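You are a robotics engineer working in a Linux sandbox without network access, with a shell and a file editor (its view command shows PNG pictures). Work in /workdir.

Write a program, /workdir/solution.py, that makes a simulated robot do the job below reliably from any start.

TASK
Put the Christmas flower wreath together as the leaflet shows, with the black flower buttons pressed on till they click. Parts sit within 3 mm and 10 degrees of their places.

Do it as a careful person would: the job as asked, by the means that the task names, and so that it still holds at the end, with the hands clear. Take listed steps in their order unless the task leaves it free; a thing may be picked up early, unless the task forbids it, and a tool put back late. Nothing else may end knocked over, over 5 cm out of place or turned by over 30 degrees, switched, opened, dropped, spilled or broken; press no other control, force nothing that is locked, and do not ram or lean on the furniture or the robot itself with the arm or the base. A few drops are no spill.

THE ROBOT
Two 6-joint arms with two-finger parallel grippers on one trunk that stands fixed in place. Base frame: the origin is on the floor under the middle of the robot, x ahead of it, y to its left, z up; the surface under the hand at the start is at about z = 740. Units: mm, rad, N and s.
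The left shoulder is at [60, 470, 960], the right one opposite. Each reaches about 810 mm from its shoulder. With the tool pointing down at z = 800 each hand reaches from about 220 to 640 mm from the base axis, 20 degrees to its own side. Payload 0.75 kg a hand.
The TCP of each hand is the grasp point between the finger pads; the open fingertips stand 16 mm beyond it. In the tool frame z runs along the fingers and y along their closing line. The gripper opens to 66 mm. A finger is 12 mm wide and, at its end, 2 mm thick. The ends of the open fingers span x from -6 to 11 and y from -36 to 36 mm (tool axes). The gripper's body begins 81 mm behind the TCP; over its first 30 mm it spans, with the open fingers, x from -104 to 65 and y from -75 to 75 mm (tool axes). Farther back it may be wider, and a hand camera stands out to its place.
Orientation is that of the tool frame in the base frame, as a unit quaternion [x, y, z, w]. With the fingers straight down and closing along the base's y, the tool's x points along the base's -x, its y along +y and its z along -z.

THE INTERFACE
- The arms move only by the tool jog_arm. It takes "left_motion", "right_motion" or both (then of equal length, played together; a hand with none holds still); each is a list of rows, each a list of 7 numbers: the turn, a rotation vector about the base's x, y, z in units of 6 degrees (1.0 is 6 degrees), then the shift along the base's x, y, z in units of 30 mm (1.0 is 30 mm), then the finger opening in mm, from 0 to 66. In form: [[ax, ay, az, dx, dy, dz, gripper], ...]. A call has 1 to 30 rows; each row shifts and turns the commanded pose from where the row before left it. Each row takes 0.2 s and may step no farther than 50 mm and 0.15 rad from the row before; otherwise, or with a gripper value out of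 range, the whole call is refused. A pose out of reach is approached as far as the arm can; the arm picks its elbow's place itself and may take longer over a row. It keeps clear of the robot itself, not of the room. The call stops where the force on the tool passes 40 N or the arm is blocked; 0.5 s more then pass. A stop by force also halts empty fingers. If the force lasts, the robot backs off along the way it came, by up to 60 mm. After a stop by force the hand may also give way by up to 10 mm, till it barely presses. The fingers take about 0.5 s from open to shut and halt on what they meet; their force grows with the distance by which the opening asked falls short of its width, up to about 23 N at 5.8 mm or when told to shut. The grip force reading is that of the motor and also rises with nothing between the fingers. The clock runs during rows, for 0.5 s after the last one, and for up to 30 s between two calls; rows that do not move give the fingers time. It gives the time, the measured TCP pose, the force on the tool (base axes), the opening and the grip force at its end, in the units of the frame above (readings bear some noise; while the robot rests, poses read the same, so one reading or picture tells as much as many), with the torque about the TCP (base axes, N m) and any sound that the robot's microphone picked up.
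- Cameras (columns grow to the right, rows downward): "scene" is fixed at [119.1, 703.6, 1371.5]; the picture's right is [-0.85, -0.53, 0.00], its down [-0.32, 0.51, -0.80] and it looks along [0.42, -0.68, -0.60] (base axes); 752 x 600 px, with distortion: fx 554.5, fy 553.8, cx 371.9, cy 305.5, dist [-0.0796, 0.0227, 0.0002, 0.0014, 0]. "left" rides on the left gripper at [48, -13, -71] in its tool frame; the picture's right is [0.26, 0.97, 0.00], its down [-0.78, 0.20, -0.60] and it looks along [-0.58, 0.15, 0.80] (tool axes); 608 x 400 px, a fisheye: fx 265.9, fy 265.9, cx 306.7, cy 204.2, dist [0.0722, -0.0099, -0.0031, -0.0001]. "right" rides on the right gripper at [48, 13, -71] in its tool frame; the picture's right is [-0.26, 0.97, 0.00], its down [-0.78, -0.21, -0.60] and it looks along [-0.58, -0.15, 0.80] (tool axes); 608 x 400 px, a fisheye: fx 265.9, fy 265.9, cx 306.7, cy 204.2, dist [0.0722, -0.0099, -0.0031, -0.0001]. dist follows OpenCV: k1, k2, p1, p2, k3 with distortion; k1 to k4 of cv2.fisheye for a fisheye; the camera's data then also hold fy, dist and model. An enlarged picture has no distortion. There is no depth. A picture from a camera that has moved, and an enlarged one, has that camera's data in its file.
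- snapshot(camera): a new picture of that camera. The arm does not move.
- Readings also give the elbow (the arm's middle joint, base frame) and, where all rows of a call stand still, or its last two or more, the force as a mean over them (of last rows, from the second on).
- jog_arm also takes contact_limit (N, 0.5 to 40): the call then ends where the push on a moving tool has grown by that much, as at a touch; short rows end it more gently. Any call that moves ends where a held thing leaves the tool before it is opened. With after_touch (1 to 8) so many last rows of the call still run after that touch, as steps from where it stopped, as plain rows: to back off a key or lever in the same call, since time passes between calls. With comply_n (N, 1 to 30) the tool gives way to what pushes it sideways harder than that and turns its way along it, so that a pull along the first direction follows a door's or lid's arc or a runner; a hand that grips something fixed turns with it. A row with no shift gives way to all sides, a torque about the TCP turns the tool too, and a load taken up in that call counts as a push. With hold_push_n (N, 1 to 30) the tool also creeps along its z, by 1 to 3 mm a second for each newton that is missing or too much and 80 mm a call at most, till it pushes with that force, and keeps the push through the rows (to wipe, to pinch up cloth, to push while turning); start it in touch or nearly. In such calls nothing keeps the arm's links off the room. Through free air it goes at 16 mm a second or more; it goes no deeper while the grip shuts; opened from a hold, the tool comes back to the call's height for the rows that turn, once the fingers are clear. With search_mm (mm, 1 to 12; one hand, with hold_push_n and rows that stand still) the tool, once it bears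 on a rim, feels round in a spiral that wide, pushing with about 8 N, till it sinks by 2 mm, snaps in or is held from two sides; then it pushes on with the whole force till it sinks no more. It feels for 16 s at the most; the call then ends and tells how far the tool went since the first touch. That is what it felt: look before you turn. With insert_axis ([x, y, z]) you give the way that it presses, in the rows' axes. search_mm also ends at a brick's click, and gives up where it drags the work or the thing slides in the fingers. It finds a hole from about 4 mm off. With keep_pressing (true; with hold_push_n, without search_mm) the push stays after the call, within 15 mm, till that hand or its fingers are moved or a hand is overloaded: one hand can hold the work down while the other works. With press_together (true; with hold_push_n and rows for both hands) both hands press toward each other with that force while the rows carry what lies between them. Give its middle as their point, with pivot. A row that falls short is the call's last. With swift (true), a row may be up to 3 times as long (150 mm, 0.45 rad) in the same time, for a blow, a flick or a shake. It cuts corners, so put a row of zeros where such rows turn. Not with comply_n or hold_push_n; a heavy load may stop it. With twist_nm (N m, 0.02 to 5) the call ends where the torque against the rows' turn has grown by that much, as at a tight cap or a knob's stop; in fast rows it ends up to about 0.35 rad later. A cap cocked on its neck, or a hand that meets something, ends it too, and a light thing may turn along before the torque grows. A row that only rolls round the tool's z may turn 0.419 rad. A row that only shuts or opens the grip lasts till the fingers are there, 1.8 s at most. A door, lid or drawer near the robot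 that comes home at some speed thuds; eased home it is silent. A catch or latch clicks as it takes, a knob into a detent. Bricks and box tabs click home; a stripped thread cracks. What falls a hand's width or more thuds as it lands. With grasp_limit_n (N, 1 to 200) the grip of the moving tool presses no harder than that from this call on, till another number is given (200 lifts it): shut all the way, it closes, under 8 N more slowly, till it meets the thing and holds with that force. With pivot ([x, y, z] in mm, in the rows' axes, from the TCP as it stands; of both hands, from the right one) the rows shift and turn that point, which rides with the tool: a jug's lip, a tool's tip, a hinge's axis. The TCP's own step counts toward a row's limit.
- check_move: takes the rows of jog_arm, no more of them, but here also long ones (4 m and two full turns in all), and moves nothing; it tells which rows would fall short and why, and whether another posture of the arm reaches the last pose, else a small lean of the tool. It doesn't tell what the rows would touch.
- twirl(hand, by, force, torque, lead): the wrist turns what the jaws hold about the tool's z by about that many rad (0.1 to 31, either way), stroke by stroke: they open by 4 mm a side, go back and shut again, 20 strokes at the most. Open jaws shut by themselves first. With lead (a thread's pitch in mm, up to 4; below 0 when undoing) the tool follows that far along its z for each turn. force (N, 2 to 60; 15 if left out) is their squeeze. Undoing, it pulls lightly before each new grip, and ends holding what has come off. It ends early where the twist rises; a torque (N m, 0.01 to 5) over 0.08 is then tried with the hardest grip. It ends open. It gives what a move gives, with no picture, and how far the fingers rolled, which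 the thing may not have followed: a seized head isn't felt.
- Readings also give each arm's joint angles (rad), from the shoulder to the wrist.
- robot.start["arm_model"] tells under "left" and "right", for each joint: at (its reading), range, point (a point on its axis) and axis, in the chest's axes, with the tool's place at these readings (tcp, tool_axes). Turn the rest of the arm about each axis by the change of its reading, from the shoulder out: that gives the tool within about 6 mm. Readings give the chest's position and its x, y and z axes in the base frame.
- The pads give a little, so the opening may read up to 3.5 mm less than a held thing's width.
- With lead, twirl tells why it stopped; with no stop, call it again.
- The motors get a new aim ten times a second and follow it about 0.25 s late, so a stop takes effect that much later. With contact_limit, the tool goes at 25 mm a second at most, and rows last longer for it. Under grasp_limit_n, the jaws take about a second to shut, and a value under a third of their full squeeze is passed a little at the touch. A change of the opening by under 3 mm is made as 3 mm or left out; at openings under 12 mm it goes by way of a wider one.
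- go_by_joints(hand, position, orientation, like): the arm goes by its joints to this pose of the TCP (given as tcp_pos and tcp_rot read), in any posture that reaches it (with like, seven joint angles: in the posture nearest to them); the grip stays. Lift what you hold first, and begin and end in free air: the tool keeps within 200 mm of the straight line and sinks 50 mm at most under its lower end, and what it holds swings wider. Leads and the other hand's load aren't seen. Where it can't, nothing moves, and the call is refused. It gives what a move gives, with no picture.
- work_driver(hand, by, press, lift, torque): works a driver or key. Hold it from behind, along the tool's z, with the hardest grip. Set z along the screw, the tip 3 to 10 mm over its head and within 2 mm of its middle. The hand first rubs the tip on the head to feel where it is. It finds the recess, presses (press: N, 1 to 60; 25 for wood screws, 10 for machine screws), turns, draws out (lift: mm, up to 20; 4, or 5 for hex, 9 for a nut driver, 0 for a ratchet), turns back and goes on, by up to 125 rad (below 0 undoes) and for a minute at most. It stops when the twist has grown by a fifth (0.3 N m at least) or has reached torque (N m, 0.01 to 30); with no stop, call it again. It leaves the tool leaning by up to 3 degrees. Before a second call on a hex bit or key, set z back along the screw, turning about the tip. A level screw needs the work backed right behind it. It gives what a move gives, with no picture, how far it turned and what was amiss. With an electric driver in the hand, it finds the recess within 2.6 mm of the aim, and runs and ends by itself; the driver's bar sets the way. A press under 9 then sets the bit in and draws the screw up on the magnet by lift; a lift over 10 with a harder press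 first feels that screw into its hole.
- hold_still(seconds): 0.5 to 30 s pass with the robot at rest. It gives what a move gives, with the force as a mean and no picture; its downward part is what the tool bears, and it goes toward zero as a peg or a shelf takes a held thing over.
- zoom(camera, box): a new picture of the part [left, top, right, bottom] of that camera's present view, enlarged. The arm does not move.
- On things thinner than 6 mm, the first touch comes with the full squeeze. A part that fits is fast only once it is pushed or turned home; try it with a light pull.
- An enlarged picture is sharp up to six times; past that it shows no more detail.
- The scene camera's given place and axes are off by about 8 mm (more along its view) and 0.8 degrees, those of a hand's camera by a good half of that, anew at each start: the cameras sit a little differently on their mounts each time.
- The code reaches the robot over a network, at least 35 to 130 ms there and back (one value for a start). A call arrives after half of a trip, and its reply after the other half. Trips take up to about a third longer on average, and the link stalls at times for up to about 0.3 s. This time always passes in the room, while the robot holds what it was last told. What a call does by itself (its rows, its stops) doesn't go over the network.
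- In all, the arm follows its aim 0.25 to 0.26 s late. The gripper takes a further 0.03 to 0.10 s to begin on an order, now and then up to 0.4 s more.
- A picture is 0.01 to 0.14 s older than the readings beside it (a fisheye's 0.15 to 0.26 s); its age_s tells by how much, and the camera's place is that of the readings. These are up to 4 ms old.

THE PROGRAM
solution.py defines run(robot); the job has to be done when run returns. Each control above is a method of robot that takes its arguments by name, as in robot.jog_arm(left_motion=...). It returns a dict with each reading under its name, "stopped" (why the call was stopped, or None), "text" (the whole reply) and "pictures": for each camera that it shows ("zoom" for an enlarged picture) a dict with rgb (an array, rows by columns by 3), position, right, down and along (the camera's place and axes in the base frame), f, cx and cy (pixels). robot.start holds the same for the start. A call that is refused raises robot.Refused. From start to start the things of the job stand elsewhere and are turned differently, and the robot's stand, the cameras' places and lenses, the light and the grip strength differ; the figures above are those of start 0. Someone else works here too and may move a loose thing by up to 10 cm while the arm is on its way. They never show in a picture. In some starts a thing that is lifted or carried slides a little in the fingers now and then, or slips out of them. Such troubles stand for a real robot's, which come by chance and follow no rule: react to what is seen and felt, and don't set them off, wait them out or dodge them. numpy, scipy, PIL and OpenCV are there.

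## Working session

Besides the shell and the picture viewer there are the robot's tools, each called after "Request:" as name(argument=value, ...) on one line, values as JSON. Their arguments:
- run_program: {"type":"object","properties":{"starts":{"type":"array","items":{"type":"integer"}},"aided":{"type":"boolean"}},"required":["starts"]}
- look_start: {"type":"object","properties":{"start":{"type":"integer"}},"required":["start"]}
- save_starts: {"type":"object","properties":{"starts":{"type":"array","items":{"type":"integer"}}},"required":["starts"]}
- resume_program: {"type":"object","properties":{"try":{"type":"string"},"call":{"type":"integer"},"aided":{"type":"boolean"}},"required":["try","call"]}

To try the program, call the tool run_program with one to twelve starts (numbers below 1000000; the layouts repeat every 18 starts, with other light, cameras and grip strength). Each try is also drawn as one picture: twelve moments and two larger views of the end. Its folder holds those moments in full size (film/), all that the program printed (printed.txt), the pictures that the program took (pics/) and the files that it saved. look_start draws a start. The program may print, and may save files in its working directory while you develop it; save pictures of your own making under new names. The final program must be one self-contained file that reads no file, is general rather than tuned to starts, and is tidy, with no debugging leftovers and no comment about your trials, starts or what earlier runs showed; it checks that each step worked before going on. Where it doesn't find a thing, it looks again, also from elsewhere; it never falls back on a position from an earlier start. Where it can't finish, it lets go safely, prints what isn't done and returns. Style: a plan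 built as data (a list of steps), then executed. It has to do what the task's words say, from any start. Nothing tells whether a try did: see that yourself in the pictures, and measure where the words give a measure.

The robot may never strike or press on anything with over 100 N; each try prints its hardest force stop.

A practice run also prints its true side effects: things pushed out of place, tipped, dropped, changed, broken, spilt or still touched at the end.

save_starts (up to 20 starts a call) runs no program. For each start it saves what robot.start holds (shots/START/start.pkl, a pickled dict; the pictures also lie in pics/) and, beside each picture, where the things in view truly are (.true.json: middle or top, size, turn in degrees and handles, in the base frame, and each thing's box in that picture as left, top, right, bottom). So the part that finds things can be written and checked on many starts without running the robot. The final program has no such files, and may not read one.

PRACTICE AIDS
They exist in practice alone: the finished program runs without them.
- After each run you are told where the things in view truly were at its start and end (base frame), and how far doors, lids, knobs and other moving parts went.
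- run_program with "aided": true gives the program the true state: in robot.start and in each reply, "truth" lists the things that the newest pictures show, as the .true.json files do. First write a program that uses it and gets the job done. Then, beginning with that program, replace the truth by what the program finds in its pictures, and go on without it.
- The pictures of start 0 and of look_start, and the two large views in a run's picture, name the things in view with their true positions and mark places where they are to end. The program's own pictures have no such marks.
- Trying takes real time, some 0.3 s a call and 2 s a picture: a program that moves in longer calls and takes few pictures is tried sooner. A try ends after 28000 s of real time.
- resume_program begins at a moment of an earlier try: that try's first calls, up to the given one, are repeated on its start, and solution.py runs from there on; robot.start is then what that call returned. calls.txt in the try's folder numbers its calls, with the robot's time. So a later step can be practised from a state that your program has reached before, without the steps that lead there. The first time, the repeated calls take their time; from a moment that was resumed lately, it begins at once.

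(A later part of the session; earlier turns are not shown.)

```bash
cd /workdir; grep -nE "STEP|TROUBLE|misfit|CHECK|set down|see " runs/032_start115/notes.txt | cut -c1-170 | head -120; ls runs/032_start115 runs/032_start115/film; cat dev/pp.py
```

```text
42:[44 61] STEP leaf pair None [ -97.5    0.     0.     0.     0.  -130. ] 499.52
46:[47 66] see [408.4  416.8  758.32  -0.49   0.07 174.48] 0.77 [0.33 0.15 0.78 0.02 0.01 0.  ]
57:[57 82] misfit [-0.06  0.41 27.94] [0.22 0.09 0.21]
65:[63 89] misfit [-0.6   0.37  0.66] [-0.08  0.12  0.11]
67:[66 92] CHECK leaf pair [ 0.69 -0.31  1.06  0.54 -0.58  0.3 ] 0.71 140
68:[66 92] STEP leaf pair None [ -0.  -97.5   0.    0.    0.  -40. ] 524.31
71:[69 96] see [410.44 480.2  756.97  -0.04   0.34 174.43] 0.82 [0.25 0.11 0.6  0.02 0.01 0.  ]
82:[79 113] misfit [ 1.62  0.05 28.27] [-0.16  0.18 -0.15]
87:[82 118] misfit [-0.21  0.26 28.5 ] [-0.15 -0.34  0.03]
95:[88 126] misfit [0.16 0.34 0.15] [ 0.13 -0.3   0.1 ]
97:[91 128] CHECK leaf pair [0.48 0.44 0.   0.16 0.54 0.39] 0.72 145
130:[136 186] STEP leaf pair None [  0.   97.5   0.    0.    0.  140. ] 491.03
134:[139 190] see [406.27 354.33 755.92   0.44  -0.18  -1.64] 0.75 [0.33 0.15 0.79 0.02 0.01 0.  ]
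148:[152 214] misfit [-0.34  0.01 28.31] [ 0.12 -0.06 -0.34]
156:[158 221] misfit [-0.06  0.48  0.7 ] [-0.06 -0.06 -0.46]
158:[161 224] CHECK leaf pair [-0.   -0.31  0.62 -0.37 -0.28 -0.19] 0.67 132
159:[161 224] STEP leaf pair None [97.5  0.   0.   0.   0.  50. ] 527.97
162:[164 228] see [403.98 291.24 756.04   0.23  -0.02  -1.48] 0.77 [0.31 0.14 0.7  0.02 0.01 0.  ]
174:[175 246] misfit [ 0.67  0.26 28.67] [ 0.47 -0.03  0.12]
182:[181 253] misfit [0.24 0.34 0.76] [ 0.41 -0.17  0.04]
184:[184 256] CHECK leaf pair [-0.28 -0.29  0.77  0.09 -0.45  0.29] 0.76 150
187:[187 259] CHECK leaf pair [-0.62  1.34 -0.34 -0.13 -0.17 -3.65] 0.17 19
188:[187 259] CHECK leaf pair [-0.73 -0.19  0.46 -0.23  0.16 -0.53] 0.55 81
189:[187 259] CHECK leaf pair [ 0.2  -0.52  0.95  0.14  0.24 -0.3 ] 0.62 81
190:[187 259] CHECK leaf pair [-0.37 -0.05  0.59  0.03 -0.24  0.38] 0.70 158
192:[190 263] CHECK leaf pair [ 0.09  1.8   0.1  -0.06  0.14  3.46] 0.08 17
194:[193 265] CHECK leaf pair [ 0.11  1.65 -0.33 -0.   -0.04 -2.41] 0.14 17
196:[196 268] CHECK leaf pair [-0.93  1.58 -0.43 -0.29 -0.03  3.73] 0.15 31
197:[196 268] TROUBLE the leaf pair does not sit in its place
222:[213 293] CHECK leaf pair [-0.83 -0.25  0.23 -0.27  0.23 -0.36] 0.58 126
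223:[213 293] CHECK leaf pair [ 0.15 -0.39  0.48  0.11  0.26 -0.2 ] 0.68 97
224:[213 293] CHECK leaf pair [-0.4  -0.08  0.54  0.01 -0.14  0.33] 0.71 160
242:[240 328] STEP leaf pair None [ -97.5    0.     0.     0.     0.  -130. ] 529.92
246:[243 335] see [360.53 -71.32 742.31   0.9    0.08 155.44] 0.49 [0.48 0.16 0.74 0.02 0.01 0.  ]
260:[260 367] set down -15.00 [370.49 710.02 742.06  10.61 -10.61  45.  ] [ 370.    710.    740.01   -0.     -0.   -134.96]
269:[273 389] STEP leaf pair None [ -97.5    0.     0.     0.     0.  -130. ] 529.92
273:[276 392] see [373.44 709.08 744.08   0.25   0.46  44.82] 0.47 [0.19 0.24 0.69 0.02 0.02 0.  ]
290:[290 419] misfit [ 0.09 -0.42 27.41] [ 0.15 -0.2  -0.06]
299:[296 427] misfit [0.26 0.35 3.78] [ 0.19 -0.89  0.28]
311:[306 445] misfit [ 0.6  -0.68 27.89] [0.24 0.41 0.03]
317:[309 450] misfit [ 0.17  0.56 29.32] [0.08 0.1  0.2 ]
326:[315 457] misfit [0.78 0.53 3.91] [ 2.4  -0.34 -0.04]
334:[321 465] misfit [ 2.13  0.54 29.33] [-0.34 -0.09 -0.08]
339:[323 468] misfit [ 0.02  0.07 27.22] [ 0.33 -0.19 -0.05]
348:[329 476] misfit [0.52 0.41 3.74] [ 0.25 -0.18  0.07]
359:[338 490] misfit [ 0.96 -0.09 28.74] [ 0.21  0.05 -0.23]
365:[341 496] misfit [ 0.06  0.14 29.19] [ 0.2   0.16 -0.01]
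374:[347 503] misfit [0.1  0.39 3.9 ] [0.19 0.   0.22]
382:[353 511] misfit [ 0.91 -0.47 27.87] [ 0.42  0.41 -0.18]
387:[355 514] misfit [-0.11 -0.01 28.29] [0.13 0.27 0.4 ]
396:[361 521] misfit [0.49 0.39 3.7 ] [ 0.43 -0.27  0.41]
404:[367 529] misfit [ 1.37 -0.42 27.96] [ 0.24  0.16 -0.21]
409:[369 532] misfit [ 0.45  0.06 28.71] [-0.01  0.11 -0.06]
418:[375 539] misfit [0.41 0.34 3.86] [ 0.36 -0.08  0.02]
419:[376 541] TROUBLE the leaf pair does not go on
421:[383 553] set down -3.90 [371.05 710.68 740.78   1.95  -3.38  30.  ] [370.   710.   740.83   0.     0.    30.87]
453:[411 604] CHECK leaf pair [-0.22  0.37  0.58 -0.18 -0.   -0.04] 0.56 117
454:[411 604] CHECK leaf pair [-0.48 -0.41 -0.19  0.11 -0.17 -0.12] 0.67 95
455:[411 604] CHECK leaf pair [-0.52 -0.13  0.34 -0.35  0.17 -0.71] 0.66 105
456:[411 604] STEP leaf pair None [ -97.5    0.     0.     0.     0.  -130. ] 528.77
460:[414 612] see [372.15 711.03 744.12   1.3    0.23  30.35] 0.48 [0.24 0.27 0.78 0.02 0.02 0.01]
478:[429 642] misfit [-0.74 -0.31 27.47] [-0.22 -0.52  0.01]
487:[435 650] misfit [-0.23  0.38  3.9 ] [ 0.04 -0.92  0.06]
497:[443 662] misfit [ 0.97 -1.05 28.36] [2.19 0.26 1.57]
502:[445 665] misfit [ 0.18 -0.16 28.18] [0.52 0.22 0.  ]
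511:[451 673] misfit [0.34 0.4  3.94] [ 0.54 -0.09  0.24]
514:[455 677] TROUBLE the leaf pair is not in the hand
516:[462 689] set down -3.23 [371.09 710.52 742.51   1.61  -2.79  30.  ] [370.   710.   740.35   0.     0.    32.06]
547:[489 739] CHECK leaf pair [-0.05  0.32  0.37  0.03  0.19 -0.37] 0.55 114
548:[489 739] CHECK leaf pair [-0.43 -0.4  -0.06  0.08 -0.07 -0.12] 0.72 103
549:[489 739] CHECK leaf pair [-0.58 -0.17  0.11 -0.3   0.   -0.77] 0.68 107
550:[489 739] STEP leaf pair None [ -97.5    0.     0.     0.     0.  -130. ] 528.96
554:[492 747] see [372.22 710.5  744.39   1.41   0.25  31.97] 0.48 [0.23 0.3  0.81 0.02 0.02 0.01]
574:[508 777] misfit [ 0.16 -0.12 28.35] [-0.64 -1.1  -0.34]
583:[514 785] misfit [0.38 0.46 3.57] [-0.09 -1.57 -0.04]
591:[520 792] misfit [ 0.73  0.04 28.29] [ 0.07 -0.29  0.03]
600:[526 799] misfit [0.53 0.35 3.92] [-0.1  -0.57  0.08]
609:[533 810] misfit [ 1.18 -0.32 29.59] [ 0.1  -0.35 -0.18]
614:[535 813] misfit [-0.   -0.38 28.33] [ 0.06  0.04 -0.14]
623:[541 820] misfit [0.18 0.39 3.88] [-0.23 -0.1   0.07]
632:[548 830] misfit [ 0.67  0.23 29.41] [-0.01 -0.2   0.17]
641:[554 837] misfit [0.57 0.27 3.99] [0.36 0.01 0.28]
649:[560 845] misfit [ 1.06 -0.07 28.61] [ 0.03 -0.33 -0.15]
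658:[566 858] misfit [ 0.59 -0.53 29.17] [ 0.1  -0.13  0.01]
666:[572 866] TROUBLE the leaf pair is not in the hand
668:[579 877] set down -2.03 [380.2  720.39 741.97   1.44  -1.44  45.  ] [380.   720.   741.46   0.     0.    39.28]
700:[607 928] CHECK leaf pair [ 0.05  0.36  0.58 -0.1   0.13 -0.22] 0.59 128
701:[607 928] CHECK leaf pair [-0.53 -0.32 -0.1   0.1  -0.08 -0.05] 0.69 93
702:[607 928] CHECK leaf pair [-0.51 -0.15  0.16 -0.18  0.18 -0.95] 0.68 112
703:[607 928] STEP leaf pair None [ -97.5    0.     0.     0.     0.  -130. ] 531.65
707:[610 935] see [381.53 721.47 744.01   0.95   0.17  39.44] 0.48 [0.2  0.31 0.8  0.02 0.02 0.01]
725:[625 966] misfit [ 0.27 -0.57 28.37] [ 0.02 -0.23 -0.32]
734:[631 973] misfit [0.45 0.19 3.66] [ 0.27 -1.21 -0.38]
745:[640 988] misfit [ 0.92 -0.23 28.97] [ 0.66  0.49 -0.3 ]
752:[644 996] misfit [ 0.21 -0.46 27.6 ] [-0.01  0.27  0.26]
760:[649 1002] misfit [0.88 0.47 8.1 ] [ 3.77 -0.84  0.54]
772:[659 1021] misfit [ 1.72 -0.24 30.01] [ 0.05  0.5  -0.36]
778:[662 1026] misfit [-0.01  0.11 28.84] [ 0.27 -0.02  0.3 ]
787:[668 1034] misfit [-0.08  0.31  3.9 ] [ 0.4  -0.46  0.24]
795:[674 1041] misfit [ 0.15 -0.6  27.68] [ 0.    0.32 -0.22]
804:[680 1048] misfit [0.35 0.43 3.75] [ 0.2  -0.49  0.09]
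807:[684 1052] TROUBLE the leaf pair is not in the hand
809:[691 1064] set down -10.90 [370.56 710.21 741.9    5.45  -9.44  30.  ] [370.   710.   740.17   0.     0.    35.37]
840:[718 1114] CHECK leaf pair [-0.1   0.24  0.39 -0.06  0.04 -0.15] 0.57 124
841:[718 1114] CHECK leaf pair [-0.51 -0.39 -0.3   0.1  -0.16 -0.12] 0.68 96
842:[718 1114] CHECK leaf pair [-0.53 -0.21  0.07 -0.28 -0.07 -0.54] 0.66 108
843:[718 1114] STEP leaf pair None [ -97.5    0.     0.     0.     0.  -130. ] 533.81
847:[721 1122] see [372.57 710.14 743.81   0.75   0.34  35.04] 0.49 [0.19 0.27 0.79 0.02 0.02 0.01]
864:[735 1149] misfit [-0.07  0.59 28.99] [-0.11 -0.68 -0.18]
873:[741 1157] misfit [-0.16  0.4   3.79] [-0.01 -0.9  -0.05]
882:[748 1167] misfit [ 0.99 -0.07 29.38] [ 0.17  0.02 -0.06]
888:[751 1172] misfit [-0.42 -0.38 27.84] [0.28 0.13 0.27]
896:[757 1180] TROUBLE the leaf pair is not in the hand
898:[764 1192] set down -0.56 [370.72 710.75 741.1    0.4   -0.4   45.  ] [370.   710.   740.54   0.     0.    44.88]
930:[792 1243] CHECK leaf pair [-0.08  0.18  0.35 -0.01 -0.11 -0.04] 0.56 118
931:[792 1243] CHECK leaf pair [-0.47 -0.26  0.17 -0.01 -0.06 -0.13] 0.70 96
932:[792 1243] CHECK leaf pair [-0.6  -0.08  0.31 -0.44  0.16 -0.82] 0.68 112
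933:[792 1243] STEP leaf pair None [ -97.5    0.     0.     0.     0.  -130. ] 534.42
937:[795 1250] see [371.79 709.74 744.33   0.62   0.93  49.13] 0.48 [0.17 0.36 0.85 0.02 0.02 0.01]
954:[809 1278] misfit [ 0.02 -0.31 28.44] [-0.58 -0.52 -0.06]
runs/032_start115:
calls.txt
film
film.png
floor106.png
floor1067.png
floor228.png
floor260.png
floor383.png
floor462.png
floor579.png
floor691.png
floor764.png
floor895.png
floor952.png
log.pkl
notes.txt
pics
printed.txt
solution.py

runs/032_start115/film:
00_0s.png
01_52s.png
02_102s.png
03_165s.png
04_259s.png
05_403s.png
06_621s.png
07_770s.png
08_952s.png
09_1182s.png
10_1461s.png
11_1707s.png
"pictures of a run by my call numbers: pp.py run n n n ... (crop: env C=x0,y0,x1,y1)"
import sys; sys.path.insert(0,'/workdir/dev')
from rp import *
import plt
def files(d):
    r=Replay(d); k=0; F={}
    for i,(n,kw,rep) in enumerate(r.log):
        if not isinstance(rep,str) and rep.get('pictures'): F[i+1]=r.files[k]; k+=1
    return F
if __name__=='__main__':
    F=files(sys.argv[1]); ims=[]; c=[int(x) for x in os.environ.get('C','0,0,608,400').split(',')]; k=float(os.environ.get('K',1))
    for n in map(int,sys.argv[2:]):
        n=max(i for i in F if i<=n); im=cv2.imread(F[n]); im=im[c[1]:c[3],c[0]:c[2]] if im.shape[:2]==(400,608) else cv2.resize(im,(c[2]-c[0],c[3]-c[1]),interpolation=cv2.INTER_AREA)
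        im=cv2.resize(im,None,fx=k,fy=k,interpolation=cv2.INTER_CUBIC); cv2.putText(im,str(n),(3,15),0,0.55,(255,0,255),2); ims.append(im)
    cv2.imwrite('/workdir/pics/a.png',plt.tile(ims,max(1,min(len(ims),int(1560//ims[0].shape[1])))))
```

```bash
cd /workdir; sed -n 60,135p runs/032_start115/notes.txt | cut -c1-170; python3 dev/pp.py 032_start115 63 66 79 91 94 97 100 103 106 110 120 130
```

```text
[60 86] sink 19.47 0.97
[61 87] sink 24.70 0.21
[62 89] sink 29.94 2.74
[63 89] held [ -1.04   0.14  -2.47   0.96   0.05 179.93] 0.65 gap 19.70
[63 89] ring [470.36  70.77 754.05   0.03  -0.03 -77.96] q 0.75 198 marks 73 132 [0.09 0.12 0.1  0.12 0.16 0.14]
[63 89] misfit [-0.6   0.37  0.66] [-0.08  0.12  0.11]
[66 92] ring [469.77  70.23 754.3   -0.04   0.01 -78.16] q 0.78 291 marks 141 220 [0.08 0.09 0.1  0.15 0.16 0.1 ]
[66 92] CHECK leaf pair [ 0.69 -0.31  1.06  0.54 -0.58  0.3 ] 0.71 140
[66 92] STEP leaf pair None [ -0.  -97.5   0.    0.    0.  -40. ] 524.31
[66 92] pose cost 0.16 None
[69 96] found leaf pair None [410.5  480.21 756.83  -0.01   0.2  174.4 ] 0.82
[69 96] see [410.44 480.2  756.97  -0.04   0.34 174.43] 0.82 [0.25 0.11 0.6  0.02 0.01 0.  ]
[69 96] pose cost 0.14 None
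[70 99] land [ 0.79 -0.32  0.92  0.59 -2.13 -4.71] [ 0.29  0.42  0.66  2.25 -1.14  0.15]
[71 99] at grip [-0.61  0.23 -0.84] [ 0.3  -0.2   0.15] 0.80
[72 100] gap 19.70
[76 108] held [  -0.83    0.12   -2.25    0.58    0.24 -179.86] 0.78 gap 19.70
[76 108] ring [479.39  65.61 753.91  -0.09  -0.15 -78.26] q 0.78 207 marks 66 104 [0.1  0.12 0.23 0.27 0.22 0.14]
[77 110] land [-2.04  0.83 -2.27 -1.01  8.36  2.5 ] [ 0.61  0.29  1.03  2.49 -1.99 -1.73]
[78 113] land [ 0.36  0.17  0.09 -2.44 -3.6  -1.83] [-0.21  0.62  0.12  2.08  1.35 -0.74]
[79 113] held [  -0.8     0.13   -2.26    0.43    0.26 -179.79] 0.82 gap 19.70
[79 113] ring [480.32  67.11 754.31  -0.01  -0.08 -78.14] q 0.76 148 marks 31 56 [0.13 0.23 0.21 0.31 0.28 0.35]
[79 113] misfit [ 1.62  0.05 28.27] [-0.16  0.18 -0.15]
[80 116] land [-0.59 -0.52 -0.2   2.13  0.98  1.81] [-0.07  0.69  0.15  1.11 -0.09 -1.47]
[81 118] land [-0.17  0.09  0.19  1.66 -3.02  0.83] [-0.3   0.48  0.08  1.96  0.3  -0.74]
[82 118] held [  -0.82    0.13   -2.23    0.52    0.27 -179.81] 0.82 gap 19.70
[82 118] ring [479.93  67.26 754.16   0.03   0.04 -78.15] q 0.78 152 marks 31 56 [0.14 0.22 0.2  0.3  0.29 0.34]
[82 118] misfit [-0.21  0.26 28.5 ] [-0.15 -0.34  0.03]
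[83 120] sink 9.00 2.70
[84 121] sink 14.37 -0.03
[85 123] sink 19.75 -1.36
[86 124] sink 25.12 -1.48
[87 126] sink 30.50 2.59
[88 126] held [  -0.81    0.12   -2.3     0.5     0.6  -179.81] 0.65 gap 19.70
[88 126] ring [480.31  67.57 754.42  -0.    -0.04 -78.16] q 0.74 103 marks 5 20 [0.12 0.23 0.21 0.37 0.26 0.49]
[88 126] misfit [0.16 0.34 0.15] [ 0.13 -0.3   0.1 ]
[91 128] ring [479.91  66.99 754.09  -0.05   0.05 -78.21] q 0.75 187 marks 54 96 [0.11 0.15 0.2  0.25 0.24 0.22]
[91 128] CHECK leaf pair [0.48 0.44 0.   0.16 0.54 0.39] 0.72 145
[94 132] ring [482.47  66.64 754.7    0.7   -0.5  -78.38] q 0.79 460 marks 164 284 [0.17 0.12 0.32 0.3  0.3  0.19]
[97 136] ring [465.3   55.42 752.63  -1.05   1.46 -78.75] q 0.67 280 marks 110 210 [0.39 0.4  1.1  0.67 0.47 0.29]
[100 140] ring [471.48  74.44 751.78   0.32  -0.45 -78.48] q 0.79 358 marks 125 209 [0.24 0.2  0.53 0.48 0.36 0.26]
[103 143] ring [475.99  69.45 754.15   0.12  -0.02 -78.76] q 0.78 445 marks 157 261 [0.16 0.16 0.3  0.42 0.39 0.24]
[103 143] twist 0.00 4.31 [1.78 1.93 0.22 0.2 ]
[103 143] blind [305.62  33.04]
[106 147] ring [476.89  71.6  753.11  -0.15   0.16 -74.31] q 0.70 296 marks 101 200 [0.32 0.17 0.62 0.54 0.43 0.29]
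[106 147] plan -33.10 0 7 1423 -27.77 left [ 12.28 -45.     1.57]
[109 152] ring [476.44  70.93 754.65  -0.04   0.33 -73.99] q 0.86 192 marks 63 91 [0.16 0.07 0.19 0.2  0.29 0.17]
[110 155] land [-0.08 -0.1   0.61 -2.83  2.71  3.49] [-0.37  0.52  0.15  2.62 -0.9  -0.41]
[111 156] band gap 51.60
[112 158] slid [465.41  66.55 753.95   0.01   0.01 -51.83] [466.58  64.89 -51.49] 51.10
[113 158] ring [467.83  67.93 754.74  -0.27   0.23 -50.36] q 0.87 116 marks 49 65 [0.16 0.1  0.36 0.31 0.19 0.16]
[114 161] slid [455.35  58.39 754.03   0.17   0.07 -29.07] [456.62  58.84 -28.99] 51.10
[115 161] ring [455.88  58.75 754.49  -0.19   0.26 -28.8 ] q 0.87 116 marks 48 65 [0.12 0.13 0.35 0.29 0.21 0.16]
[116 163] slid [443.66  50.44 753.79   0.11   0.21  -7.09] [446.65  52.78  -6.49] 51.10
[117 163] ring [443.53  50.26 754.2   -0.28   0.21  -7.18] q 0.86 114 marks 45 65 [0.08 0.17 0.35 0.26 0.25 0.17]
[118 165] slid [438.97  47.13 754.07   0.15  -0.2   15.7 ] [436.68  46.72  16.01] 51.10
[119 165] ring [439.06  47.4  754.01  -0.35   0.22  15.78] q 0.84 112 marks 43 65 [0.06 0.18 0.34 0.21 0.28 0.17]
[122 168] ring [438.3   45.74 753.43  -0.38   0.18  15.6 ] q 0.84 206 marks 65 98 [0.08 0.16 0.18 0.27 0.21 0.18]
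[122 168] plan -38.75 1 7 179 -33.37 left [0.   0.   1.05]
[125 173] ring [438.04  44.64 754.45  -0.02   0.19  15.74] q 0.83 189 marks 66 93 [0.15 0.07 0.2  0.19 0.31 0.16]
[126 176] land [-0.45  0.07 -0.94 -1.03  4.59  0.29] [-0.4   0.48  0.39  1.49  0.18  0.99]
[127 178] band gap 51.60
[128 179] slid [435.81  45.4  753.51   0.18   0.32  35.14] [438.08  44.64  35.74] 51.90
[129 179] ring [434.43  46.01 754.17   0.04   0.15  33.1 ] q 0.86 114 marks 49 65 [0.16 0.08 0.36 0.32 0.21 0.16]
[130 181] slid [437.9   43.88 753.91   0.18   0.43  55.25] [438.08  44.64  55.74] 52.10
[131 181] ring [435.71  42.73 754.39   0.1    0.2   53.01] q 0.84 110 marks 48 64 [0.14 0.13 0.38 0.32 0.24 0.17]
[132 183] slid [440.98  44.3  754.74  -0.23  -0.02  74.93] [438.08  44.64  75.74] 52.20
[133 183] ring [439.49  42.76 754.65  -0.17  -0.02  72.65] q 0.84 108 marks 48 64 [0.09 0.16 0.34 0.27 0.25 0.18]
[136 186] ring [439.3   41.84 754.57  -0.03   0.03  72.67] q 0.86 185 marks 62 80 [0.1  0.15 0.2  0.26 0.28 0.18]
[136 186] plan -40.25 2 7 0 inf None 0
[136 186] STEP leaf pair None [  0.   97.5   0.    0.    0.  140. ] 491.03
[136 186] pose cost 0.25 None
[139 190] found leaf pair None [406.2  354.29 756.06   0.13  -0.04  -1.58] 0.77
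[139 190] found leaf pair None [404.5  290.09 756.31   0.1    0.17 178.63] 0.87
[139 190] see [406.27 354.33 755.92   0.44  -0.18  -1.64] 0.75 [0.33 0.15 0.79 0.02 0.01 0.  ]
[139 190] pose cost 0.45 None
```

View /workdir/pics/a.png

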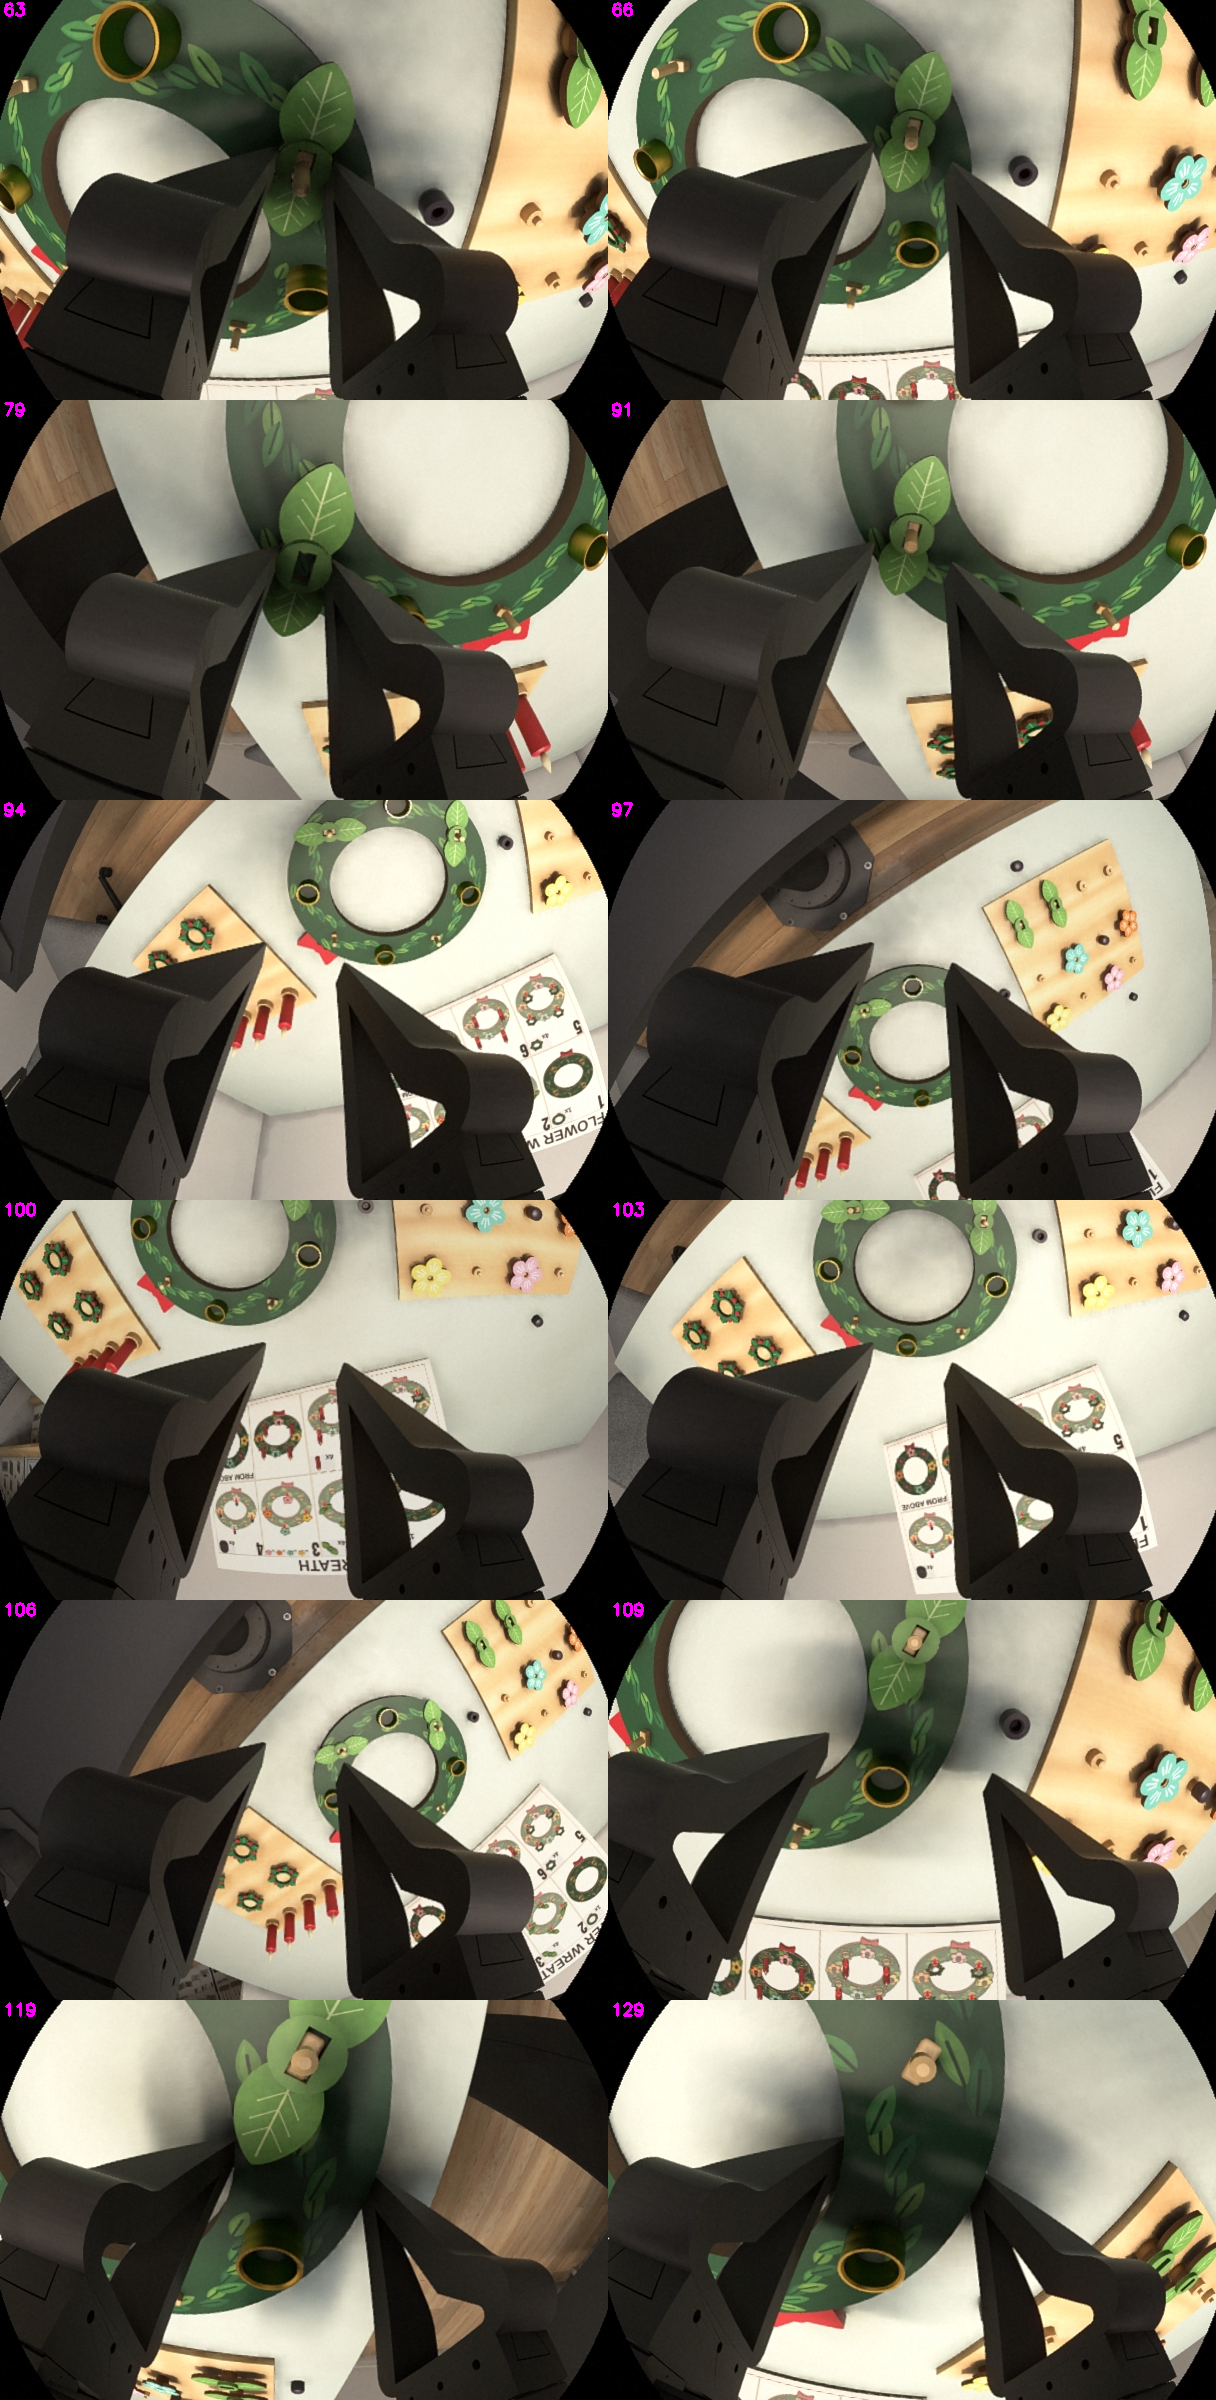

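```bash
cd /workdir; python3 dev/pp.py 032_start115 109 113 115 117 119 122 125 129 133 136 187 243
```

```text
(no output)
```

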